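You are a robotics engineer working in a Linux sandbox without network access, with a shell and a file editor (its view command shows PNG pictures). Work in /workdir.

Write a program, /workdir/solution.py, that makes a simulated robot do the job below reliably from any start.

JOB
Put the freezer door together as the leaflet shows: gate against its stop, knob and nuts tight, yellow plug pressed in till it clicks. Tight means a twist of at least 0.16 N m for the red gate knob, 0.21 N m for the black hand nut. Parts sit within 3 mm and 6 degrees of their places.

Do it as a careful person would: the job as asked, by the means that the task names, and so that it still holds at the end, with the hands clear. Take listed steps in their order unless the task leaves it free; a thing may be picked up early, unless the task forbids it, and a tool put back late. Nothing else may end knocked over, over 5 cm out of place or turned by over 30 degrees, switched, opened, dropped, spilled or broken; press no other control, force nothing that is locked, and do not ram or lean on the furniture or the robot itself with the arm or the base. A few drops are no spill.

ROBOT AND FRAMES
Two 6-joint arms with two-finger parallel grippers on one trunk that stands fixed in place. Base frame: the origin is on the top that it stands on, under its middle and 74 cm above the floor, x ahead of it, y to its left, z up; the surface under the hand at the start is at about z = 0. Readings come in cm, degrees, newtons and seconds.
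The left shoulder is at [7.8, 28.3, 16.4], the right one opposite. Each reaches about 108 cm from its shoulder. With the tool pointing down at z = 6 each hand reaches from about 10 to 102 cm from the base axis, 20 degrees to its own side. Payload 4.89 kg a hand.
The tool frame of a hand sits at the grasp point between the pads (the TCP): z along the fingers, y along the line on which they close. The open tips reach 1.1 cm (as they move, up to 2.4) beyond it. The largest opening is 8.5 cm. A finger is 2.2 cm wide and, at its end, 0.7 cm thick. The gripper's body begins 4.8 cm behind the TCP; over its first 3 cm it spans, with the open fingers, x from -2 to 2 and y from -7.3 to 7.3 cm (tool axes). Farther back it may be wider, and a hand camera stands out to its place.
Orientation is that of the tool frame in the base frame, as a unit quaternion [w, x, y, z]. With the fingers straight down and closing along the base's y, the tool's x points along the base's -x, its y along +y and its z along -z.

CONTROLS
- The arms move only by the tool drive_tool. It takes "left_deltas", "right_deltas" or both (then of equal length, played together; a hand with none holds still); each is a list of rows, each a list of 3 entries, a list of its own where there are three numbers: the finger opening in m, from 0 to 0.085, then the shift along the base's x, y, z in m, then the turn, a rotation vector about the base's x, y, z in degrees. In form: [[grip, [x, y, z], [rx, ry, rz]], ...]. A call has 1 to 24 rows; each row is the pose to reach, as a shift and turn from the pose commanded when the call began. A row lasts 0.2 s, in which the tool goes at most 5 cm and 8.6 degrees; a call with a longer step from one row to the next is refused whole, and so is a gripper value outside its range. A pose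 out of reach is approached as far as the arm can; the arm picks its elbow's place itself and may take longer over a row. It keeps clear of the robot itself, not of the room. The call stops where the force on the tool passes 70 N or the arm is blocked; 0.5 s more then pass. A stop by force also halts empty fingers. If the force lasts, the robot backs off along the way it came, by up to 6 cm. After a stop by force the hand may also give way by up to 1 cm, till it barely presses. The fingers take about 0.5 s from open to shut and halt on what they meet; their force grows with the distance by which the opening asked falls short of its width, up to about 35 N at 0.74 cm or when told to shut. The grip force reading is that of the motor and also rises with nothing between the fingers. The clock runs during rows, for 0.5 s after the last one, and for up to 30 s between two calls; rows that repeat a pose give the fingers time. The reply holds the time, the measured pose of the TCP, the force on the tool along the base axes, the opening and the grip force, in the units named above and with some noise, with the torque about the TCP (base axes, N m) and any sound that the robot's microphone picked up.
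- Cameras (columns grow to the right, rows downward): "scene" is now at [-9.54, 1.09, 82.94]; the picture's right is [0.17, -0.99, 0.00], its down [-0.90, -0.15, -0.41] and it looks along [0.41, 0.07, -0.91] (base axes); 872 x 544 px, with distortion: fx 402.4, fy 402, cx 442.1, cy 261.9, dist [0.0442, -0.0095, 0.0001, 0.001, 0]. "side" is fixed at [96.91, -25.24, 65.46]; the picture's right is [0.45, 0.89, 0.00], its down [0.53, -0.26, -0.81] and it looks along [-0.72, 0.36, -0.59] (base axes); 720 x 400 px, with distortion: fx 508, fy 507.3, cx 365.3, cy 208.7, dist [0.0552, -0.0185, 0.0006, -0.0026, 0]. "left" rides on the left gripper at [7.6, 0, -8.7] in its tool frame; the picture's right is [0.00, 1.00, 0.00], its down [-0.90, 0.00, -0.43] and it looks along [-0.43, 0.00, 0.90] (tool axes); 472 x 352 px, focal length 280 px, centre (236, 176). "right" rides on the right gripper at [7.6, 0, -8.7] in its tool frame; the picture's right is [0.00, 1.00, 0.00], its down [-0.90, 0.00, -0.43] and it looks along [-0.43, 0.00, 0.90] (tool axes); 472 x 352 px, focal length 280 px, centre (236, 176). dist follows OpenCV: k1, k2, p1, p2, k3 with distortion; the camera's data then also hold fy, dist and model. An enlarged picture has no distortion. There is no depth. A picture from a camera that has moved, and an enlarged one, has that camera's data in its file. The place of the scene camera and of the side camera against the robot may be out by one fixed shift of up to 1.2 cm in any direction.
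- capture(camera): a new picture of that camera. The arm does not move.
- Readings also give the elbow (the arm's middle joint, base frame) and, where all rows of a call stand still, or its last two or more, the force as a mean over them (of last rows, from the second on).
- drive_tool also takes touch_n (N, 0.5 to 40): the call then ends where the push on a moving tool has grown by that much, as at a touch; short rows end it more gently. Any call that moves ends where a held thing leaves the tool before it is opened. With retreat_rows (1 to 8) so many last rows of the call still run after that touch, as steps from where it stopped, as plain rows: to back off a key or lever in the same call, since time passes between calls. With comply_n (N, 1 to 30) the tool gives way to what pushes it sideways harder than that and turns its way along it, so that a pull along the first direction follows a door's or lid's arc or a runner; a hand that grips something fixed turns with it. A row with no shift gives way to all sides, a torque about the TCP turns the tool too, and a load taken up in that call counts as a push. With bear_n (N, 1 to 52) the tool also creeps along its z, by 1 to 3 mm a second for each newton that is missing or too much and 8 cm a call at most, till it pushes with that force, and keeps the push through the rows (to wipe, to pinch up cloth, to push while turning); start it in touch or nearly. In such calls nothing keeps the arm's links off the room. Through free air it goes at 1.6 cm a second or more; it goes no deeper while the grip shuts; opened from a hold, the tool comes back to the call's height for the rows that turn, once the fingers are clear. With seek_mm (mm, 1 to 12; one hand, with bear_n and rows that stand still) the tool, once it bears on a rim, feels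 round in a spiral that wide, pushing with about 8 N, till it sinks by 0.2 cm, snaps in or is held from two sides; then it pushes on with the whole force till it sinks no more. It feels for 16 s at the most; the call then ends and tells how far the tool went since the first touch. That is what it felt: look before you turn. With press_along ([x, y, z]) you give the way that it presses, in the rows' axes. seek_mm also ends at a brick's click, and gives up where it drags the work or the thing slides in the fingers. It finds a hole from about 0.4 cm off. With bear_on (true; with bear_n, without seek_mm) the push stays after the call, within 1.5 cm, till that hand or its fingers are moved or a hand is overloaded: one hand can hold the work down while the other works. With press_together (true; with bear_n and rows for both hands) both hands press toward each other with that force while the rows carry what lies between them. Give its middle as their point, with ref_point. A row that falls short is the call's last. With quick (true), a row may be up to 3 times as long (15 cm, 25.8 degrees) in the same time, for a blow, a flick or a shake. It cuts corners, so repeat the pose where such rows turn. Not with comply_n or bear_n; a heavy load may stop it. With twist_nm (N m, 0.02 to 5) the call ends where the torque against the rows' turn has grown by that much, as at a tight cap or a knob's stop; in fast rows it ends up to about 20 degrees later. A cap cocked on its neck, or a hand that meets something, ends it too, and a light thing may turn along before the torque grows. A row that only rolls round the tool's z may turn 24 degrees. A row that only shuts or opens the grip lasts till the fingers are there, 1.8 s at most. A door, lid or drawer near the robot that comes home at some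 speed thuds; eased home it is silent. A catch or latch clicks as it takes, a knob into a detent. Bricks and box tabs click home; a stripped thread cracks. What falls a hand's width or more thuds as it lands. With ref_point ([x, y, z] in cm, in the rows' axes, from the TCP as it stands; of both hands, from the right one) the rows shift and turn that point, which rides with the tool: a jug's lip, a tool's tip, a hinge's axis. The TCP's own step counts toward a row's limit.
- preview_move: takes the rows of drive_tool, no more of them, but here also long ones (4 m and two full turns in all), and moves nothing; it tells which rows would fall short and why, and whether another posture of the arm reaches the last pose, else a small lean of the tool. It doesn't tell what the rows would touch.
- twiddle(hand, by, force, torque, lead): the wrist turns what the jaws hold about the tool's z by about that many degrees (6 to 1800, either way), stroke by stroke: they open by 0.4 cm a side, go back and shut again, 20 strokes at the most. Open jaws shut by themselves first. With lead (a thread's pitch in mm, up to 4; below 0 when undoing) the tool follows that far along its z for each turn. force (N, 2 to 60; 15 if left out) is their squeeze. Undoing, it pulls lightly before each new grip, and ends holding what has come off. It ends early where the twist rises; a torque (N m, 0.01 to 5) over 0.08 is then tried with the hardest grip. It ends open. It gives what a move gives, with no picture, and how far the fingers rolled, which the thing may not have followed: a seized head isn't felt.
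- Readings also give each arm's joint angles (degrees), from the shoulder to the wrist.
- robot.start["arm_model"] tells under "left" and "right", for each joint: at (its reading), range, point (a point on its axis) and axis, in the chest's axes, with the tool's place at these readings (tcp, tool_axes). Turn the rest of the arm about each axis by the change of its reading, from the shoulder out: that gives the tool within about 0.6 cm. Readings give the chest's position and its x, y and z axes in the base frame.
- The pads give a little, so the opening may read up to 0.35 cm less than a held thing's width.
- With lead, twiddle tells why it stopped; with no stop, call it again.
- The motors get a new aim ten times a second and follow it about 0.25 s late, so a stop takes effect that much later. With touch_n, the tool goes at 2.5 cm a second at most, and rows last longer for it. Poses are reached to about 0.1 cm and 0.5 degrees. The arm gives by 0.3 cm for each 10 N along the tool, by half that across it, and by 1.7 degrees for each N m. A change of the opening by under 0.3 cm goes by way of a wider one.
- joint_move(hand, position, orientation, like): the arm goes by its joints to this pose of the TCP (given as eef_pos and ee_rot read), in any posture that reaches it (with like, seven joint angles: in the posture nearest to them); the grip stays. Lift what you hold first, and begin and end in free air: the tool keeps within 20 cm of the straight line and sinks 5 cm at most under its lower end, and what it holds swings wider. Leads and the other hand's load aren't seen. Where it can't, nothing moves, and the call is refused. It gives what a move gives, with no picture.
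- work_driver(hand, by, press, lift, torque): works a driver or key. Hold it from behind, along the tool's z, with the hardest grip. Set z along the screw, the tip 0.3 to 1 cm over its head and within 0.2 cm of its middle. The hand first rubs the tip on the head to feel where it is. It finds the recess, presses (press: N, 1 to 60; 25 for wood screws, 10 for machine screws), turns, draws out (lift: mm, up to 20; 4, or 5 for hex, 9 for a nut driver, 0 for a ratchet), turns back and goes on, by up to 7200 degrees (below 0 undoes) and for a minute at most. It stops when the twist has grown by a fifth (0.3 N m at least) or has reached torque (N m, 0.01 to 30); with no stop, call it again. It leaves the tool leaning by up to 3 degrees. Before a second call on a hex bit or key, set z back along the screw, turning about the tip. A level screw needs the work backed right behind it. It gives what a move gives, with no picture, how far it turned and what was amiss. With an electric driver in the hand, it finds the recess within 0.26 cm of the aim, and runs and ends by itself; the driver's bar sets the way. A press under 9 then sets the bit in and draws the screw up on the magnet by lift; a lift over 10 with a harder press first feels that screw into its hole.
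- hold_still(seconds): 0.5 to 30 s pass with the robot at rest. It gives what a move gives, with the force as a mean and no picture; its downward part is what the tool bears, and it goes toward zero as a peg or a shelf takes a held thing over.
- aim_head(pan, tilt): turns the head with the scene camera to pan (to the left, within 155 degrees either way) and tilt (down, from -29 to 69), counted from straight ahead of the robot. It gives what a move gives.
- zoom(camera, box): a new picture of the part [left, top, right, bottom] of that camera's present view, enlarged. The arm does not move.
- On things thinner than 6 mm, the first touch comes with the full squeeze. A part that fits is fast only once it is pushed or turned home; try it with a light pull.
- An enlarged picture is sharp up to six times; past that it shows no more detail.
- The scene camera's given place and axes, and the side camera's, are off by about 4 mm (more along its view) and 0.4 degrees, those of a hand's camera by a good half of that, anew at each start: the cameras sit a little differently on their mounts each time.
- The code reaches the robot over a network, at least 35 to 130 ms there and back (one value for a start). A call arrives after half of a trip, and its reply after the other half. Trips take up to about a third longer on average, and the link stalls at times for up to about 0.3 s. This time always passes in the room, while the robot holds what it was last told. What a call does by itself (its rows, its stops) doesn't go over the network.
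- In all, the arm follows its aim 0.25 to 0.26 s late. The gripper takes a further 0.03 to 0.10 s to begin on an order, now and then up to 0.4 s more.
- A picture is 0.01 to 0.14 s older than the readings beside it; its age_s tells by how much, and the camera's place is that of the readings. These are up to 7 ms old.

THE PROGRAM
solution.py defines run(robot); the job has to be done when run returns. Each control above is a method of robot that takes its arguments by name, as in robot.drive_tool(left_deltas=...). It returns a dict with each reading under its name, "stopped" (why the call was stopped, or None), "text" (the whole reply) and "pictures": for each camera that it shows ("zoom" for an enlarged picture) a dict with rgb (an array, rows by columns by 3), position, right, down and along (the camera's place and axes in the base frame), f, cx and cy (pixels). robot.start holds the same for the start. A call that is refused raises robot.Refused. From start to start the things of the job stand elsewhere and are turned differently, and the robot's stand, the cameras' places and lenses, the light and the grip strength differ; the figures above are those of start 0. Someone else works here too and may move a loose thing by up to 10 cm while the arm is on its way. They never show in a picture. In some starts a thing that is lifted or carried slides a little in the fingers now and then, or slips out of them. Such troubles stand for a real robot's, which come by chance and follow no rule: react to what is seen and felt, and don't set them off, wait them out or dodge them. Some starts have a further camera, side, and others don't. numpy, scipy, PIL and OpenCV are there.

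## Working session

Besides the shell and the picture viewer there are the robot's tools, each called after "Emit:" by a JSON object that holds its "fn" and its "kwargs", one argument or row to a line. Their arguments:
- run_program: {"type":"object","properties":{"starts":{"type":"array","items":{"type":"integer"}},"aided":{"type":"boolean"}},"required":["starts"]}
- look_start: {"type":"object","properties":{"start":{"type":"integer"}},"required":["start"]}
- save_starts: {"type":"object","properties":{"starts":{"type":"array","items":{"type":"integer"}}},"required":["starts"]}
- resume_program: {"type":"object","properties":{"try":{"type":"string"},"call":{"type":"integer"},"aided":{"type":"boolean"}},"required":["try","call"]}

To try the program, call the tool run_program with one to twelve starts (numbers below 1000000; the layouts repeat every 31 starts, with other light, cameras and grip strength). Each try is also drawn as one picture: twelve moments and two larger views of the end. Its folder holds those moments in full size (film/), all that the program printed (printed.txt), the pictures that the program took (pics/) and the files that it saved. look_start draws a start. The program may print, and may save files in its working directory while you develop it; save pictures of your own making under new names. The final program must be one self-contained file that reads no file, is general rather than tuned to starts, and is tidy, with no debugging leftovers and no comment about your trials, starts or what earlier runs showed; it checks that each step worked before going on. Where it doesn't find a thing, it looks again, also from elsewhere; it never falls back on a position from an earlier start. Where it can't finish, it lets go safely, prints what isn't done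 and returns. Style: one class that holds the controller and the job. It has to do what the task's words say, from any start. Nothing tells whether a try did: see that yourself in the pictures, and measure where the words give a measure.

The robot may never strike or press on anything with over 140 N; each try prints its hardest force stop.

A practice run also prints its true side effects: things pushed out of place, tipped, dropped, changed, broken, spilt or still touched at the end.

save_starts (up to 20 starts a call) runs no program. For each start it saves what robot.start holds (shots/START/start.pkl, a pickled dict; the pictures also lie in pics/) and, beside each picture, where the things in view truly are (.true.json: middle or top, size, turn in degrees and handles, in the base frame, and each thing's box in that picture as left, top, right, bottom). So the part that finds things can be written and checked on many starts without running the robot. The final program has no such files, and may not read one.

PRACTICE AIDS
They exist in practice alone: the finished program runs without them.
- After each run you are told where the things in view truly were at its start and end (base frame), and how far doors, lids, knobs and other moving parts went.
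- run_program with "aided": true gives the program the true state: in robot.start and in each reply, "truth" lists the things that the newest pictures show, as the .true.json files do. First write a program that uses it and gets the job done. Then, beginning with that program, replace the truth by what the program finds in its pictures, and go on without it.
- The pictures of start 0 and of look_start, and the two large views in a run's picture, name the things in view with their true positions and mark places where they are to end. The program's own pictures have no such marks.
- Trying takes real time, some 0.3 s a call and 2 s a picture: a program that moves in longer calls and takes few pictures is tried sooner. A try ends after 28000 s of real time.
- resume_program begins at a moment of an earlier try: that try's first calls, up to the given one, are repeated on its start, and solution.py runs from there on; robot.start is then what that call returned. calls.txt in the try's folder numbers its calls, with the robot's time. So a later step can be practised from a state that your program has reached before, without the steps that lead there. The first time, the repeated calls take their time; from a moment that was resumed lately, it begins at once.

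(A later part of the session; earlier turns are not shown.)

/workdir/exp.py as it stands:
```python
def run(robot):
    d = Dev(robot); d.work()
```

```bash
cd /workdir && ls && wc -l src/*.py && cat mk.sh && cat exp_drop.py && cat dev.py
```

```text
base.py
body.pkl
cal1.npy
cal1.pkl
cal1.py
cal2.py
dev.py
e1.py
exp.py
exp_carry.py
exp_drop.py
exp_probe.py
feas.py
fit.py
g1.txt
g2.txt
g3.txt
g4.txt
geo1.py
geo2.py
ghost.py
kin.py
lib.py
lint.py
mk.sh
mont.py
old
pics
py
rep.sh
runs
scenes.pkl
sets.pkl
shots
show.sh
solution.py
src
start0
sub.py
t_absent.py
t_body.py
t_body2.py
t_c18.py
t_drop.py
t_hand.py
t_leaf.py
t_load.py
t_p.py
t_plate.py
t_r2.py
t_scene.py
t_seat.py
t_sets.py
t_shapes.py
t_tilt.py
t_tip.py
t_wall.py
truth.py
vis.py
walls.pkl
  108 src/00_head.py
   92 src/04_arms.py
  123 src/05_shapes.py
  125 src/06_parts.py
  396 src/07_pictures.py
  163 src/10_motion.py
   92 src/20_plan.py
  100 src/25_grasp.py
   96 src/30_look.py
  148 src/35_find.py
  211 src/40_handle.py
   73 src/50_finish.py
  112 src/60_job.py
    4 src/90_run.py
 1843 total
#!/bin/bash
# ./mk.sh exp.py : experiment build with dev helpers
cd /workdir; cat src/[0-8]*.py dev.py ${1:-exp.py} > solution.py; python3 -c "import ast;ast.parse(open('solution.py').read())"
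class Drop(Dev):
    """forces drops (dev only)"""
    plan_ = None
    def line_up(self, step):
        if self.plan_ is None:
            self.rng = np.random.default_rng(int(abs(self.robot.start['left_eef_pos'][0] * 1000) + abs(self.plate[0, 3]) // 1 + SEED))
            self.plan_ = {STEPS[i].name for i in self.rng.permutation(11)[:NDROP]}; print('DROP plan', self.plan_)
        if step.name in self.plan_:
            self.plan_.discard(step.name); h = self.load.hand; tool = self.seating(step, self.load, -0.9); u = self.rng.random()
            if tool is not None:
                at = (tool @ self.load.grip)[:3, 3]
                if u < .2: off = self.rng.normal(size=3) * [.2, .2, 0]
                else: off = (self.plate[:3, 3] - at) * [1, 1, 0] + about_z(self.rng.uniform(0, 360))[:, 0] * 15 * np.sqrt(self.rng.random())
                self.travel(h, self.above(frame(off) @ tool)); p = place(inv(self.plate), self.held().pose[:3, 3])
                self.robot.drive_tool(**{h + '_deltas': [[min(self.width(h) + 2.5, 8.5) / 100, [0, 0, 0], [0, 0, 0]]] * 3})
                r = self.robot.hold_still(seconds=1.5)
                r = self.robot.capture(camera=h); self.learn(r); self.learn(self.robot.capture(camera='scene'))
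                print('DROP', step.name, 'from', p, 'to', [(place(inv(self.plate), np.array(t['centre'])).round(1), t['tilt']) for t in self.truths() if t['name'].endswith(step.kind)])
                self.stay(h, 5)
        return super().line_up(step)
SEED, NDROP = 0, 4
def run(robot):
    Drop(robot).work()


import time, pickle, re, builtins
LOG = open('log.txt', 'w')
def print(*a, **k): builtins.print(*a, **k, file=LOG, flush=True)
np.set_printoptions(precision=2, suppress=True, linewidth=170)
def true_pose(t):
    k=t['name'].split()[-1]; c=np.array([*t['centre'][:2],0.])
    if k=='plate': return k,frame(c+about_z(t['yaw'])@[1.2,0,0],about_z(t['yaw']))
    if k=='leaflet': a=t['yaw']+90; return k,frame(c-9.65*about_z(a)[:,0],about_z(a))
    return k,frame(c+UP*t['foot_top_z'][0],about_z(t['yaw']))
class Dev(DoorAssembler):
    show = False
    count = 0
    tag = ''
    calibrated = False
    def __init__(self, robot):
        super().__init__(robot); self.truth = {}; self.t0 = time.time(); self.learn(robot.start); self.ncalls = 0
    def learn(self, r):
        T = r.get('truth') or []
        for name in {t['name'] for t in T}:
            new = [t for t in T if t['name'] == name]
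            old = [t for t in self.truth.get(name, []) if all(norm(np.subtract(t['centre'], n['centre'])) > 1.5 for n in new)]
            self.truth[name] = (new + old)[:2 if name.endswith(('nut', 'spring')) else 1]
    def truths(self): return [t for v in self.truth.values() for t in v]
    def call(self, control, **k):
        self.ncalls += 1
        load, self.load = self.load, None
        try: r = super().call(control, **k)
        finally: self.load = load
        self.learn(r)
        if control == 'preview_move' and 'fall short' in r['text']: print('   PREVIEW', r['text'][:260].replace('\n', ' '))
        if 'left_eef_pos' in r:
            h = k.get('hand') or ('left' if 'left_deltas' in k else 'right')
            self.last = h
            extra = [l for l in r['text'].split('\n') if l and not l.startswith(('left_', 'right_', 'chest', 'head pan', 'time_s')) and 'joints allow' not in l and 'so far' not in l]
            extra = re.sub(r'; the commanded pose[^|]*| \((left|right) hand\)', '', ' | '.join(extra))[:300]
            if self.show or 'short' in extra or (extra and not any(o in k for o in ('touch_n', 'seek_mm', 'twist_nm'))):
                print('  ', self.ncalls, control[:5], h[0], {a: b for a, b in k.items() if 'deltas' not in a and a != 'hand'} or '', 't%.0f' % r['time_s'], r[h+'_eef_pos'], 'yaw%.1f' % yaw_of(self.pose(h)), 'F', r[h+'_force'], 'M', r[h+'_moment'], 'w', r[h+'_gripper_width'], r[h+'_gripper_force'], extra)
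            self.check_load()
        return r
    def keep(self, picture, cam, **more):
        self.count += 1; name = 'p%03d_%s_%s' % (self.count, cam, self.tag)
        cv2.imwrite(name + '.jpg', picture.rgb[:, :, ::-1], [cv2.IMWRITE_JPEG_QUALITY, 96, cv2.IMWRITE_JPEG_SAMPLING_FACTOR, cv2.IMWRITE_JPEG_SAMPLING_FACTOR_444])
        d = {k: v for k, v in vars(picture).items() if k not in ('rgb', 'layers', 'blocked')}
        pickle.dump(dict(d, blocked=cv2.imencode('.png', picture.blocked)[1], cam=cam, tag=self.tag, truth=self.truths(), call=self.ncalls, tools={h: self.pose(h) for h in HANDS}, widths={h: self.width(h) for h in HANDS}, mounts=dict(self.mounts), plate=self.plate, fitted=self.fitted, load=self.load, **more), open(name + '.pkl', 'wb'))
        picture.name = name
        return picture
    def scene_picture(self): return self.keep(super().scene_picture(), 'scene')
    def hand_picture(self, hand, *a, **k): return self.keep(super().hand_picture(hand, *a, **k), hand)
    def believe(self):
        self.loose = []
        for t in self.truths():
            k, P = true_pose(t)
            if k == 'plate': self.plate = P
            elif k == 'leaflet': self.leaflet = P
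            elif k != 'carton': self.loose.append(Record(kind=k, pose=P, on_mat=True))
    def near_truth(self, kind, pose):
        c = place(pose, SHAPES[kind].cloud); m = (c.min(0) + c.max(0)) / 2 if tilt_of(pose) > 8 else place(pose, SHAPES[kind].middle); T = [t for t in self.truths() if t['name'].endswith(kind)]
        if not T: return 'no truth'
        t = min(T, key=lambda t: norm(t['centre'] - m))
        return 'err%s yaw%.0f tilt%s' % (m - t['centre'], wrap(yaw_of(pose) - t['yaw'], PARTS[kind].period) if PARTS[kind].period else 0, t['tilt'])
    def trace(self, what, *a):
        pre = '%4d %-7s' % (self.ncalls, what)
        if what == 'look': print(pre, 's%.2f a%.2f v%.2f' % (a[0].score, a[1].agree, a[1].seen), a[1].pose[:2, 3], self.near_truth(a[1].kind, a[1].pose))
        elif what == 'plate': print(pre, 'a%.2f v%.2f' % (a[0].agree, a[0].seen), 'moved', (a[0].pose - self.plate)[:2, 3], '%.2f' % wrap(yaw_of(a[0].pose) - yaw_of(self.plate)))
        elif what == 'load':
            m = SHAPES[self.load.kind].middle
            if len(a) > 1: pre += ' [z %.2f a%.2f]' % ((a[1].pose - self.load.grip)[2, 3], a[1].agree)
            print(pre, 'a%.2f v%.2f' % (a[0].agree, a[0].seen), 'd', place(a[0].pose, m) - place(self.load.grip, m), rotvec(a[0].pose[:3, :3] @ self.load.grip[:3, :3].T), 'w', self.width(self.load.hand), self.near_truth(self.load.kind, self.held().pose))
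        elif what == 'gripped': h = self.load.hand; print(pre, 'a%.2f' % a[0].agree, (inv(self.pose(h)) @ a[0].pose - self.load.grip)[:3, 3], 'g%.0f' % self.state[h + '_gripper_force'], self.near_truth(self.load.kind, self.held().pose))
        elif what == 'dropped':
            print(pre, self.load.kind, 'at', self.held().pose[:3, 3], 'plate', self.plate[:2, 3])
        elif what == 'noted':
            if self.calibrated or a[0].score < .45: print(pre, a[0].kind, 's%.2f' % a[0].score, middle_of(a[0]), 'tilt%.0f' % tilt_of(a[0].pose), 'mat' if a[0].on_mat else 'plate', self.near_truth(a[0].kind, a[0].pose))
        elif what == 'calib': print(pre, 'a%.2f' % a[0].agree, a[0].mount[:3, 3])
        elif what == 'seated':
            st, r, n = a; seat = self.plate @ st.seat; print(pre, st.name, n, 's%.2f a%.2f v%.2f' % (r.score, r.agree, r.seen), (inv(seat) @ r.pose)[:3, 3], 'tilt%.1f' % tilt_of(r.pose))
        elif what == 'TROUBLE':
            print(pre, repr(a[0]), '' if isinstance(a[0], RuntimeError) else __import__('traceback').format_exc())
        elif what == 'lifted':
            self.tag = self.load.kind + '_' + what; p = self.hand_picture(self.load.hand); self.tag = self.load.kind
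            self.trace('load', fit([Record(**{**vars(p), 'pose': self.mounts[self.load.hand]})], self.load.kind, self.load.grip, IN_FINGERS, (0.3, 0.15, 0.07)))
        elif what in ('touched', 'sought'): print(pre, (inv(self.plate @ a[0].seat) @ self.held().pose)[:3, 3], 'z%.2f' % self.held().pose[2, 3], self.force(self.load.hand), *[str(r['stopped'])[28:110] for r in a[1:]])
        elif what == 'pushed': print(pre, (inv(self.plate) @ self.pose(a[0]))[:3, 3])
        elif what == 'stroke':
            h = self.last; print('(%.0f F%.0f g%.0f M%.2f)' % (a[0], norm(self.force(h)), self.state[h + '_gripper_force'], self.twist(h)), end=' ')
        elif what == 'twists': print(pre, np.array(a[0]))
        elif what == 'inspect':
            st, p = a; seat = self.plate @ st.seat
            print(pre, st.name, self.near_truth(st.kind, seat), self.heard, 't%.0f real%.0f' % (self.state['time_s'], time.time() - self.t0))
        else: print(pre, *a)
    def balk(self, hand, pose, reason):
        print('   BALK', reason, pose[:3, 3], 'at', self.pose(hand)[:3, 3], self.force(hand), re.sub(r'(left_|right_|chest|head pan|time_s).*\n?', '', self.state['text'])[:200]); super().balk(hand, pose, reason)
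    def survey(self):
        super().survey(); self.calibrated = True; print('survey ends', self.ends, 'shift', self.scene_shift[:2, 3], [(q.kind, round(q.score, 2)) for q in self.loose if q.score < .45], [k for k in SEARCH_ORDER if self.missing(k)],
            [(q.kind, q.pose[:2, 3]) for q in self.loose if min([distance(q.pose, true_pose(t)[1]) for t in self.truths() if t['name'].endswith(q.kind)], default=0) > 1.5])
    def assemble(self, step):
        self.tag = step.kind; return super().assemble(step)
    def pick(self, way, part):
        print('%4d PICK' % self.ncalls, part.kind, way.hand, 'lean%.0f' % way.lean, 'w%.1f' % way.hold.width, 'tilt%.0f' % tilt_of(part.pose), '' if way.direct else 'shift'); return super().pick(way, part)
```

```bash
cd /workdir && cat src/00_head.py src/04_arms.py src/05_shapes.py src/06_parts.py
```

```text
"""Assembles the freezer door as its leaflet shows. Lengths are in cm, angles in degrees, poses are 4 x 4."""
from contextlib import suppress
from itertools import islice, product
from types import SimpleNamespace as Record

import cv2
import numpy as np
from numpy.lib.stride_tricks import sliding_window_view
from numpy.linalg import inv, norm
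from scipy.ndimage import gaussian_filter, gaussian_filter1d
from scipy.spatial.transform import Rotation

HANDS = ("left", "right")
OTHER = {"left": "right", "right": "left"}
SIDE = {"left": 1.0, "right": -1.0}
UP = np.array([0.0, 0.0, 1.0])

# The arms: base axis, shoulder height, link lengths, and the wrist's offsets.
BASE_X, BASE_Y, SHOULDER_Z = 6.0, 42.0, 16.4
UPPER_ARM, FOREARM, WRIST_OUT, WRIST_ASIDE, TOOL_LENGTH = 42.5, 39.2, 10.0, 13.4, 24.2
TOOL_DOWN = np.diag([-1.0, 1.0, -1.0])
MAX_ROLL = 155.0

# How far to either side the robot's own stand reaches, the room to leave toward a wall at the bench's end and toward
# the leaflet, and the height above which the fingers travel.
OWN_ROOM, WALL_ROOM, LEAFLET_ROOM, FREE_HEIGHT = 52.0, 4.5, 1.5, 9.5

# How far the fingers open to let go of a part, and how far the tool may lean away from its camera and toward it.
RELEASE = 0.8
LEAN_RANGE = (-50.0, 40.0)

# What a step raises when it goes wrong, or when a picture shows too little to work with.
SETBACKS = (RuntimeError, ValueError, cv2.error)

# A hand camera's nominal pose (right, down, along, place) in the tool frame.
HAND_CAMERA = np.array([[0.0, -0.9026, -0.4305, 7.6], [1.0, 0.0, 0.0, 0.0], [0.0, -0.4305, 0.9026, -8.7], [0, 0, 0, 1]])

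# The leaflet's board.
LEAFLET_HALF_WIDTH, LEAFLET_LENGTH, LEAFLET_SLOPE = 21.0, 30.0, 62.0


# ---------------------------------------------------------------------- poses

def spin(vector):
    return Rotation.from_rotvec(vector, degrees=True).as_matrix()


def rotvec(matrix):
    return Rotation.from_matrix(matrix).as_rotvec(degrees=True)


def about_z(angle):
    return spin(np.multiply.outer(angle, UP))


def wrap(angle, period=360.0):
    return (angle + period / 2) % period - period / 2


def unit(vector):
    return vector / np.maximum(norm(vector, axis=-1, keepdims=True), 1e-12)


def frame(position=(0.0, 0.0, 0.0), axes=np.eye(3)):
    pose = np.zeros(np.broadcast_shapes(np.shape(position)[:-1], np.shape(axes)[:-2]) + (4, 4))
    pose[..., :3, :3], pose[..., :3, 3], pose[..., 3, 3] = axes, position, 1.0
    return pose


def place(pose, points):
    return points @ pose[:3, :3].T + pose[:3, 3]


def raised(pose, height):
    return frame(np.multiply.outer(height, UP)) @ pose


def distance(first, second):
    return norm((first - second)[:3, 3])


def angle_between(first, second):
    return norm(rotvec(first[:3, :3] @ second[:3, :3].T))


def yaw_of(pose):
    """The turn about the vertical, by the y axis, which stays level in a tool that leans."""
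    return np.degrees(np.arctan2(-pose[0, 1], pose[1, 1]))


def tilt_of(pose):
    return np.degrees(np.arccos(np.clip(pose[2, 2], -1.0, 1.0)))


def lean_of(tool):
    """How far a tool leans about the line on which it closes."""
    return np.degrees(np.arctan2(-tool[2, 0], -tool[2, 2]))


def tool_axes(yaw, lean=0.0):
    """The tool pointing down, its camera looking toward yaw; lean swings the fingers that way too."""
    return about_z(yaw) @ spin([0.0, -lean, 0.0]) @ TOOL_DOWN


def tip_reach(opening):
    """How far the fingertips reach beyond the TCP."""
    return 2.4 - 1.3 * (opening / 8.5) ** 2.5

# ---------------------------------------------------------------------- arms

def postures_of(hand, poses):
    """Tool poses as rows of (heading, wrist reach, wrist height, roll, lean x, lean y) about the arm's base."""
    wrist = poses[:, :3, 3] - TOOL_LENGTH * poses[:, :3, 2] - [BASE_X, BASE_Y * SIDE[hand], 0.0]
    radius = np.maximum(norm(wrist[:, :2], axis=1), WRIST_ASIDE + 1e-6)
    heading = np.degrees(np.arctan2(wrist[:, 1], wrist[:, 0]) + SIDE[hand] * np.arcsin(WRIST_ASIDE / radius))
    local = about_z(-heading) @ poses[:, :3, :3]
    normal = np.cross(-UP, local[:, :, 2])
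    lean = unit(normal) * np.degrees(np.arctan2(norm(normal, axis=1), -local[:, 2, 2]))[:, None]
    upright = spin(-lean) @ local
    roll = np.degrees(np.arctan2(-upright[:, 1, 0], -upright[:, 0, 0]))
    return np.c_[heading, np.sqrt(radius ** 2 - WRIST_ASIDE ** 2), wrist[:, 2], roll, lean[:, :2]]


def tool_poses(hand, postures):
    heading = about_z(postures[:, 0])
    axes = heading @ spin(np.c_[postures[:, 4:6], np.zeros(len(postures))]) @ about_z(postures[:, 3]) @ TOOL_DOWN
    wrist = (postures[:, 1:2] * heading[:, :, 0] - WRIST_ASIDE * SIDE[hand] * heading[:, :, 1]
             + postures[:, 2:3] * UP + [BASE_X, BASE_Y * SIDE[hand], 0.0])
    return frame(wrist + TOOL_LENGTH * axes[:, :, 2], axes)


def between(hand, first, last):
    """The postures from first to last, in steps that one row of a move can take."""
    poses = tool_poses(hand, first + np.linspace(0, 1, 9)[:, None] * (last - first))
    way = norm(np.diff(poses[:, :3, 3], axis=0), axis=1).max()
    turn = norm(rotvec(poses[1:, :3, :3] @ poses[:-1, :3, :3].transpose(0, 2, 1)), axis=1).max()
    count = int(np.ceil(max(8 * way / 4.4, 8 * turn / 7.8, abs(last[0] - first[0]) / 7.0, 1.0)))
    return first + np.linspace(0, 1, count + 1)[1:, None] * (last - first)


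def chain(start, end, radius, count):
    centres = start[:, None] + np.linspace(0, 1, count)[:, None] * (end - start)[:, None]
    return np.concatenate([centres, np.full(centres.shape[:2] + (1,), radius)], 2).astype(np.float32)


def arm_spheres(hand, postures, opening=5.0, overhang=(0.0, 0.0)):
    """Spheres (x, y, z, r) that cover the arm, by section, and which of the postures are in reach."""
    x, y, z, tcp = np.moveaxis(tool_poses(hand, postures)[:, :3], 2, 0)
    heading = about_z(postures[:, 0])
    ahead, aside = heading[:, :, 0], SIDE[hand] * heading[:, :, 1]
    foot = np.tile([BASE_X, BASE_Y * SIDE[hand], 0.0], (len(postures), 1))
    shoulder = foot + SHOULDER_Z * UP
    wrist3 = tcp - TOOL_LENGTH * z
    out = unit(SIDE[hand] * np.cross(z, aside))
    wrist2 = wrist3 - WRIST_OUT * out
    wrist1 = wrist2 + 12.7 * aside
    forward, rise = ((wrist1 - shoulder) * ahead).sum(1), wrist1[:, 2] - SHOULDER_Z
    span = np.hypot(forward, rise)
    bend = (UPPER_ARM ** 2 + span ** 2 - FOREARM ** 2) / (2 * UPPER_ARM * span)
    pitch = np.arctan2(rise, forward) + np.arccos(np.clip(bend, -1, 1))
    elbow = shoulder + UPPER_ARM * (np.cos(pitch)[:, None] * ahead + np.sin(pitch)[:, None] * UP)
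    reachable = ((span > 13.0) & (span < 81.0) & (postures[:, 1] > 8.0) & (np.abs(postures[:, 3]) <= MAX_ROLL)
                 & (np.abs(postures[:, 0]) < 165.0))
    tip, half = tcp + tip_reach(opening) * z, opening / 2
    sections = {
        "shoulder": [chain(foot, foot, 7.5, 1), chain(foot + 6 * UP, shoulder + 2 * UP, 6.0, 4),
                     chain(shoulder - 5 * aside, shoulder - 15.8 * aside, 6.0, 3)],
        "upper arm": [chain(shoulder - 13.8 * aside, elbow - 13.8 * aside, 5.1, 11)],
        "forearm": [chain(elbow - 14.7 * aside, elbow - 2.7 * aside, 5.6, 4), chain(elbow - 0.7 * aside, wrist1, 4.0, 11)],
        "wrist": [chain(wrist1 + 2 * aside, wrist2, 4.1, 5), chain(wrist2 - out, wrist3 + out, 4.1, 4)],
        "hand": [chain(wrist3 - 2 * z, tcp - 8.5 * z, 4.1, 6), chain(tcp - 4.5 * x - 11 * z, tcp - 4.5 * x - 8 * z, 1.8, 2),
                 chain(tcp + 7.6 * x - 9.3 * z, tcp + 4.5 * x - 12 * z, 2.0, 2),
                 *both(lambda s: chain(tcp + s * (5.2 + 0.1 * opening) * y - 9.5 * z,
                                       tip + s * (half + 1.7) * y - 5.6 * z, 1.6, 3))],
        "fingers": both(lambda s: chain(tip + s * (half + 0.5) * y - 3.5 * z, tip + s * (half + 0.3) * y - 1.1 * z, 1.1, 3)),
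        "load": [chain(tip + overhang[0] * x, tip + overhang[1] * x, 1.0, 4)],
    }
    return {name: np.concatenate(parts, 1) for name, parts in sections.items()}, reachable


def joined(sections, names=None):
    return np.concatenate([sections[name] for name in names or sections], 1)


def mast_spheres(pan):
    """Spheres that cover the head, its mast and the bracket that pans with it."""
    ahead = about_z(pan)[:, 0]
    spheres = [np.r_[2.5 * UP, 5.4], np.r_[-9.0 * ahead + 83.0 * UP, 8.0]]
    spheres += [np.r_[along * ahead + 10.5 * UP, 2.7] for along in np.linspace(-11.0, 5.0, 6)]
    spheres += [np.r_[-12.0 * t * ahead + (10.0 + 68.0 * t) * UP, 2.2] for t in np.linspace(0.05, 1.0, 18)]
    return np.array([spheres], np.float32)


def gap(first, second):
    """The least gap, for each posture, between two sets of spheres."""
    one, two = first[..., :3], second[..., :3]
    square = (one * one).sum(2)[:, :, None] + (two * two).sum(2)[:, None] - 2 * one @ two.transpose(0, 2, 1)
    return (np.sqrt(np.maximum(square, 0.0)) - first[:, :, None, 3] - second[:, None, :, 3]).min((1, 2))



# ---------------------------------------------------------------------- shapes

def solid(rings, spacing=0.25):
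    """The faces of a body given as a closed loop of rings, and points along their edges."""
    onward = np.roll(rings, -1, 0)
    corners = np.stack([rings, np.roll(rings, -1, 1), np.roll(onward, -1, 1), onward], 2)
    normals = unit(np.cross(corners[:, :, 2] - corners[:, :, 0], corners[:, :, 3] - corners[:, :, 1]))
    starts = np.concatenate([rings, rings]).reshape(-1, 3)
    spans = np.concatenate([corners[:, :, 1], onward]).reshape(-1, 3) - starts
    sides = np.concatenate([np.stack([normals, np.roll(normals, 1, axis)], 2) for axis in (0, 1)]).reshape(-1, 2, 3)
    counts = np.ceil(norm(spans, axis=1) / spacing - 0.2).astype(int)
    edge = np.repeat(np.arange(len(counts)), counts)
    share = (np.arange(len(edge)) - np.repeat(np.cumsum(counts) - counts, counts) + 0.5) / counts[edge]
    broad = norm(np.cross(corners[:, :, 2] - corners[:, :, 0], corners[:, :, 3] - corners[:, :, 1]), axis=2) > 0.01
    return starts[edge] + share[:, None] * spans[edge], unit(spans[edge]), sides[edge], corners[broad], normals[broad]


def turned(profile, at=(0.0, 0.0), count=24, lobes=0.0, spacing=0.25):
    """A body of revolution, from its (radius, height) profile; lobes flutes what lies beyond a radius of 1.2."""
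    radius, height = np.array(profile, float).T[:, :, None]
    angle = np.arange(count) * 2 * np.pi / count
    radius = np.maximum(radius, 0.001) - lobes * (radius > 1.2) * np.cos(6 * angle)
    return solid(np.stack([at[0] + radius * np.cos(angle), at[1] + radius * np.sin(angle), height + 0 * angle], 2), spacing)


def pin(x, y, radius, bottom, top, count=16):
    return turned([(0, bottom), (radius, bottom), (radius, top), (0, top)], (x, y), count)


def block(x0, x1, y0, y1, bottom, top, corner=0.0, slope=0.0, spacing=0.25):
    """A box, with rounded upright corners or with a top that falls along y."""
    angle = np.radians(np.arange(4)[:, None] * 90.0 + (np.linspace(0, 90, 5) if corner else [0.0]))
    x = (np.array([x1 - corner, x0 + corner, x0 + corner, x1 - corner])[:, None] + corner * np.cos(angle)).ravel()
    y = (np.array([y1 - corner, y1 - corner, y0 + corner, y0 + corner])[:, None] + corner * np.sin(angle)).ravel()
    lower, upper = np.c_[x, y, bottom + 0 * x], np.c_[x, y, top - slope * (y - y0)]
    inner = [ring.mean(0) + 0.001 * (ring - ring.mean(0)) for ring in (lower, upper)]
    return solid(np.array([inner[0], lower, upper, inner[1]]), spacing)


def shape(*solids, pose=np.eye(4)):
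    """Joins solids. cloud holds all of their points, points only those that can show as an edge."""
    points, tangents, sides, corners, normals = (np.concatenate(part) @ pose[:3, :3].T for part in zip(*solids))
    points, corners = points + pose[:3, 3], corners + pose[:3, 3]
    evenness = (sides[:, 0] * sides[:, 1]).sum(1)
    bent, sharp = evenness < 0.9995, evenness < 0.6
    middle = (points.min(0) + points.max(0)) / 2
    return Record(cloud=points, points=points[bent], tangents=tangents[bent], sides=sides[bent], sharp=sharp[bent],
                  skin=points[~sharp], skin_normals=sides[~sharp, 0], corners=corners, normals=normals,
                  middle=middle, radius=norm(points - middle, axis=1).max())


def both(make):
    return [make(side) for side in (1.0, -1.0)]


def strip(side, inner, outer, *rest, **options):
    return block(*sorted([side * inner, side * outer]), *rest, **options)


# The plate's frame has its origin on the bench under the disc's middle; the lugs point along -x, the filler along +y.
STUD_X, PORT_Y, FILLER_Y, PIN_X, PIN_Y, GATE_Y, KNOB_Y = 5.3, -4.8, 8.2, 3.5, -9.8, -3.5, 3.2
PLATE_TOP = 1.7

SHAPES = {
    "plate": shape(turned([(0, 1.69), (12.0, 1.69), (12.0, 1.7), (0, 1.7)], count=120, spacing=0.7),
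                   pin(0, PORT_Y, 2.72, 1.69, 1.75, 32), pin(0, FILLER_Y, 1.82, 1.69, 1.75, 32),
                   *both(lambda s: block(-14.31, -11.6, 4.5 * s - 1.1, 4.5 * s + 1.1, 1.65, 1.66, corner=0.7)),
                   *both(lambda s: pin(-13.2, 4.5 * s, 0.35, 1.69, 1.75, 10)),
                   *both(lambda s: strip(s, 2.97, 3.56, -8.0, 3.0, 3.12, 3.13, spacing=1.0)),
                   *both(lambda s: strip(s, 1.52, 2.97, -1.2, 3.0, 2.55, 2.56, spacing=0.7)),
                   block(-1.2, 1.2, -8.4, -8.1, 3.09, 3.1, spacing=0.7),
                   *both(lambda s: pin(STUD_X * s, PORT_Y, 0.38, 3.2, 8.0, 10)),
                   *both(lambda s: pin(PIN_X * s, PIN_Y, 0.29, 3.04, 3.05, 8))),
    "leaflet": shape(block(0.0, LEAFLET_LENGTH, -LEAFLET_HALF_WIDTH, LEAFLET_HALF_WIDTH, -0.01, 0.0, spacing=1.0),
                     pose=frame(axes=spin([0.0, -LEAFLET_SLOPE, 0.0]))),
    "seal": shape(turned([(2.03, 0), (2.63, 0), (2.63, 1.57), (2.03, 1.57)], count=36)),
    "gate": shape(block(-2.9, 2.9, -4.6, 4.6, 0.0, 0.57, corner=0.35), block(-1.6, 1.6, 2.1, 4.3, 0.5, 2.58),
                  pin(0, KNOB_Y, 0.28, 2.5, 3.6, 12)),
    "knob": shape(turned([(0.3, 0), (1.05, 0), (1.46, 0.9), (1.46, 1.95), (1.07, 2.75), (0.8, 2.9), (0, 2.9), (0, 1), (0.3, 1)])),
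    "bar": shape(block(-6.58, 6.58, -1.09, 1.09, 0.0, 1.2, corner=0.8), *both(lambda s: pin(STUD_X * s, 0, 0.476, -0.05, 1.25))),
    "spring": shape(turned([(0.49, 0), (0.71, 0), (0.71, 1.95), (0.49, 1.95)], count=20)),
    "nut": shape(turned([(0.435, 0), (0.75, 0), (0.75, 0.6), (1.525, 0.6), (1.525, 1.72), (0.435, 1.78)], count=36, lobes=0.08)),
    "chute": shape(block(-4.41, 4.41, -0.9, 0.9, 0.0, 0.59, corner=0.6), block(-2.4, 2.4, -0.9, -0.6, 0.5, 4.97),
                   *both(lambda s: strip(s, 2.1, 2.4, -0.6, 0.9, 0.5, 4.9, slope=0.73)),
                   *both(lambda s: pin(PIN_X * s, 0, 0.36, -0.05, 0.64, 12))),
    "neck": shape(turned([(1.5, 0), (1.75, 0), (1.75, 0.63), (2.14, 0.63), (2.14, 4.83), (1.92, 4.83), (1.92, 1.0), (1.5, 0.9)],
                         count=36)),
    "plug": shape(turned([(0, 0), (1.6, 0), (1.85, 0.7), (2.4, 0.7), (2.4, 1.07), (0.9, 1.07), (0.9, 2.62), (0, 2.65)], count=36)),
}


def hand_boxes(opening):
    """Boxes (low and high corner, tool frame) over the hand's +y half: pad, backing, knuckle, palm, wrist, camera."""
    tip, half = tip_reach(opening), opening / 2
    return np.array([[[-1.1, half, tip - 3.8], [1.1, half + 0.7, tip]],
                     [[-1.1, half, tip - 4.4], [1.1, half + 1.4, tip - 0.7]],
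                     [[-1.8, half + 0.1, tip - 6.5], [1.8, half + 3.1, tip - 4.2]],
                     [[-2.0, 0.0, -8.5], [2.0, 6.2 + 0.13 * opening, -4.8]],
                     [[-6.3, 0.0, -24.0], [4.1, 6.5, -7.5]],
                     [[2.0, 0.0, -14.0], [9.6, 2.2, -7.3]]])


def hand_gap(tool, opening, points):
    """The least distance from these points to the hand."""
    local = place(inv(tool), points)
    local = np.c_[local[:, 0], np.abs(local[:, 1]), local[:, 2]][norm(local, axis=1) < 16.0]
    boxes = hand_boxes(opening)[:, :, None]
    beyond = np.maximum(boxes[:, 0] - local, local - boxes[:, 1])
    return (norm(np.maximum(beyond, 0.0), axis=2) + np.minimum(beyond.max(2), 0.0)).min(initial=9.0)


def outline(body, eye):
    """Which of a shape's edge points show as edges from the eye, both in the shape's frame."""
    facing = np.einsum("ijk,ik->ij", body.sides, eye - body.points) > 0
    edges = np.flatnonzero((facing[:, 0] != facing[:, 1]) | (body.sharp & facing[:, 0]))
    front = (body.normals * (eye - body.corners[:, 0])).sum(1) > 0
    rays, normals = body.corners[front] - eye, body.normals[front]
    sight = body.points[edges] - eye
    covered = (sight @ np.cross(rays, np.roll(rays, -1, 1)).transpose(1, 2, 0) < 0).all(0)
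    behind = sight @ normals.T - (rays[:, 0] * normals).sum(1) < -0.03
    return edges[~(covered & behind).any(1)]


# ---------------------------------------------------------------------- parts

def holds(spots, yaws, width, tip):
    """Ways to grip an upright part: about which points, at which yaws, across what width, with the tips how high."""
    return [Record(spot=np.array(spot, float), yaw=yaw, across=about_z(yaw)[:, 1], width=width, opening=width + 1.4,
                   tip=tip) for spot, yaw in product(spots, yaws)]


def by_ends(height):
    """Ways to grip a part that lies on its side by its two ends."""
    return [Record(**{**vars(hold), "across": side * UP})
            for hold in holds([(0, 0, height / 2)], [0], height, 0.0) for side in (1.0, -1.0)]


def take(part, hold, lean=0.0):
    """The tool's pose for a hold on a part, and the part's pose in the tool's frame once the fingers have shut.

    The fingers close along a level line and turn the part to match. Gives None if they would have to turn it far.
    """
    spot, closing = place(part.pose, hold.spot), part.pose[:3, :3] @ hold.across
    if abs(closing[2]) > 0.45:
        return None
    level, slant = unit(closing * [1.0, 1.0, 0.0]), np.radians(lean)
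    pose = frame(spot, spin(np.degrees(np.cross(closing, level)))) @ frame(-spot) @ part.pose
    axes = tool_axes(np.degrees(np.arctan2(-level[0], level[1])), lean)
    corner = np.array([1.1 * np.sign(lean), 0.0, tip_reach(hold.width)])
    if tilt_of(pose) < 10.0:
        grasp = UP * (corner[2] + (1.1 * abs(np.sin(slant)) + hold.tip - hold.spot[2]) / np.cos(slant))
    else:
        inward = np.array([corner[0], 0.0, min(hold.spot[2] - hold.tip, 1.0)])
        grasp = corner - inward * np.clip((spot[2] - bottom_of(part.kind, part.pose) - 0.2) / -(axes @ inward)[2], 0.2, 1.0)
    tool = frame(spot - axes @ grasp, axes)
    return Record(kind=part.kind, hold=hold, lean=lean, tool=tool, grip=inv(tool) @ pose, skew=abs(closing[2]))


def points_of(things):
    return np.vstack([place(thing.pose, SHAPES[thing.kind].cloud) for thing in things])


def bottom_of(kind, pose):
    return place(pose, SHAPES[kind].cloud)[:, 2].min()


def middle_of(part):
    return place(part.pose, SHAPES[part.kind].middle)


def righted(way):
    """A held part's pose on the bench at the origin, as nearly upright as the grip allows."""
    lean = way.lean if way.hold.across[2] else lean_of(inv(way.grip))
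    part = Record(kind=way.kind, pose=frame(axes=tool_axes(way.hold.yaw, np.clip(lean, *LEAN_RANGE))) @ way.grip)
    return frame(-np.r_[middle_of(part)[:2], bottom_of(part.kind, part.pose)]) @ part.pose


def upright(kind, pose):
    """The part as it stands on the bench when it has been let go in this pose."""
    axes = about_z(yaw_of(pose))
    return Record(kind=kind, on_mat=True,
                  pose=frame((place(pose, SHAPES[kind].middle) - axes @ SHAPES[kind].middle) * [1.0, 1.0, 0.0], axes))


# The doubt about a pose, as three shifts and three turns: of a thing that stands level, of one between the fingers
# (along the tool's axes), and of a hand's camera on its mount.
LEVEL = (2.0, 2.0, 0.0, 0.0, 0.0, 8.0)
IN_FINGERS = (0.3, 0.02, 0.3, 0.3, 8.0, 0.3)
MOUNT_DOUBT = (0.4, 0.4, 0.4, 0.5, 0.5, 0.5)

LEANS = (0.0, 20.0, -20.0, 30.0, 40.0, -35.0, -45.0, -50.0, -55.0)
SEARCH_ORDER = ("seal", "plug", "knob", "nut", "neck", "gate", "bar", "chute", "spring")

REVERSIBLE = ("seal", "spring")
IN_SIGHT = ("knob", "nut", "chute", "plug")

AROUND = np.arange(0.0, 360.0, 30.0)

# tilts: how far a part may have tipped over on the bench; period: the turn after which it looks the same (0 if round);
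# turns: those that it may be seated with; holds: the grips that seat it; shifts: grips that are good only for moving it.
PARTS = {
    "plate": Record(colour="plain", period=360.0),
    "seal": Record(colour="red", tilts=(0, 90), period=0.0, turns=AROUND,
                   holds=[hold for yaw in AROUND
                          for hold in holds([about_z(yaw) @ [0, 2.22, 1.4]], [yaw, yaw + 180], 0.9, 0.92)],
                   shifts=holds([(0, 0, 1.0)], AROUND, 5.26, 0.4)),
    "gate": Record(colour="plain", tilts=(0,), period=360.0, turns=[0.0],
                   holds=holds([(0, KNOB_Y, 1.8)], [90, 270], 3.2, 0.85),
                   shifts=(holds([(0, KNOB_Y, 1.8)], [0, 180], 2.2, 0.85)
                           + holds([(0, -2.5, 0.4)], [90, 270], 5.8, 0.15))),
    "knob": Record(colour="red", tilts=(0, 90, 180), period=0.0, turns=AROUND,
                   holds=holds([(0, 0, 1.45)], AROUND, 2.9, 0.45), shifts=by_ends(2.9)),
    "bar": Record(colour="plain", tilts=(0,), period=180.0, turns=[0.0, 180.0],
                  holds=holds([(0, 0, 0.9)], [0, 180], 2.2, 0.6),
                  shifts=holds([(-3.5, 0, 0.8), (3.5, 0, 0.8)], [0, 180], 2.2, 0.25)),
    "spring": Record(colour="plain", tilts=(0, 90), period=0.0, turns=AROUND,
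                     holds=holds([(0, 0, 1.2)], AROUND, 1.44, 0.45), shifts=by_ends(1.95)),
    "nut": Record(colour="plain", tilts=(0, 37, 90, 180), period=60.0, turns=AROUND,
                  holds=holds([(0, 0, 1.2)], AROUND, 3.15, 0.45), shifts=by_ends(1.78)),
    "chute": Record(colour="plain", tilts=(0, 90, -90), period=360.0, turns=[0.0],
                    holds=holds([(0, -0.75, 3.6)], [0, 180], 0.3, 2.2),
                    shifts=holds([(0, -0.3, 3.2)], [90, 270], 4.8, 1.9) + by_ends(4.97)),
    "neck": Record(colour="plain", tilts=(0, 90, 180), period=0.0, turns=AROUND,
                   holds=holds([(0, 0, 3.0)], AROUND, 4.26, 1.6), shifts=by_ends(4.83)),
    "plug": Record(colour="yellow", tilts=(0, 134), period=0.0, turns=AROUND,
                   holds=holds([(0, 0, 2.0)], AROUND, 1.78, 1.3), shifts=holds([(0, 0, 0.9)], AROUND, 4.8, 0.2)),
}


def step(name, kind, seat, entry, release, short=0.0, twist=0.0, stacked=False):
    """seat: where the part's bottom ends in the plate's frame; entry and release: its heights at first touch and when let go."""
    return Record(name=name, kind=kind, seat=frame(seat), entry=entry, release=release, short=short, twist=twist,
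                  stacked=stacked)


STEPS = [step("seal", "seal", (0, PORT_Y, 1.0), 1.7, 1.0),
         step("gate", "gate", (0, GATE_Y, 2.6), 3.13, 2.6, short=0.3),
         step("knob", "knob", (0, GATE_Y + KNOB_Y, 5.2), 6.2, 5.82, twist=0.16, stacked=True),
         step("bar", "bar", (0, PORT_Y, 3.24), 8.0, 4.3),
         step("first spring", "spring", (STUD_X, PORT_Y, 4.43), 8.0, 4.43),
         step("second spring", "spring", (-STUD_X, PORT_Y, 4.43), 8.0, 4.43),
         step("first nut", "nut", (STUD_X, PORT_Y, 6.4), 8.0, 7.17, twist=0.21),
         step("second nut", "nut", (-STUD_X, PORT_Y, 6.4), 8.0, 7.17, twist=0.21),
         step("chute", "chute", (0, PIN_Y, 1.7), 3.1, 1.7),
         step("neck", "neck", (0, FILLER_Y, 1.05), 1.7, 1.05),
         step("plug", "plug", (0, FILLER_Y, 5.21), 5.88, 5.21, stacked=True)]
```

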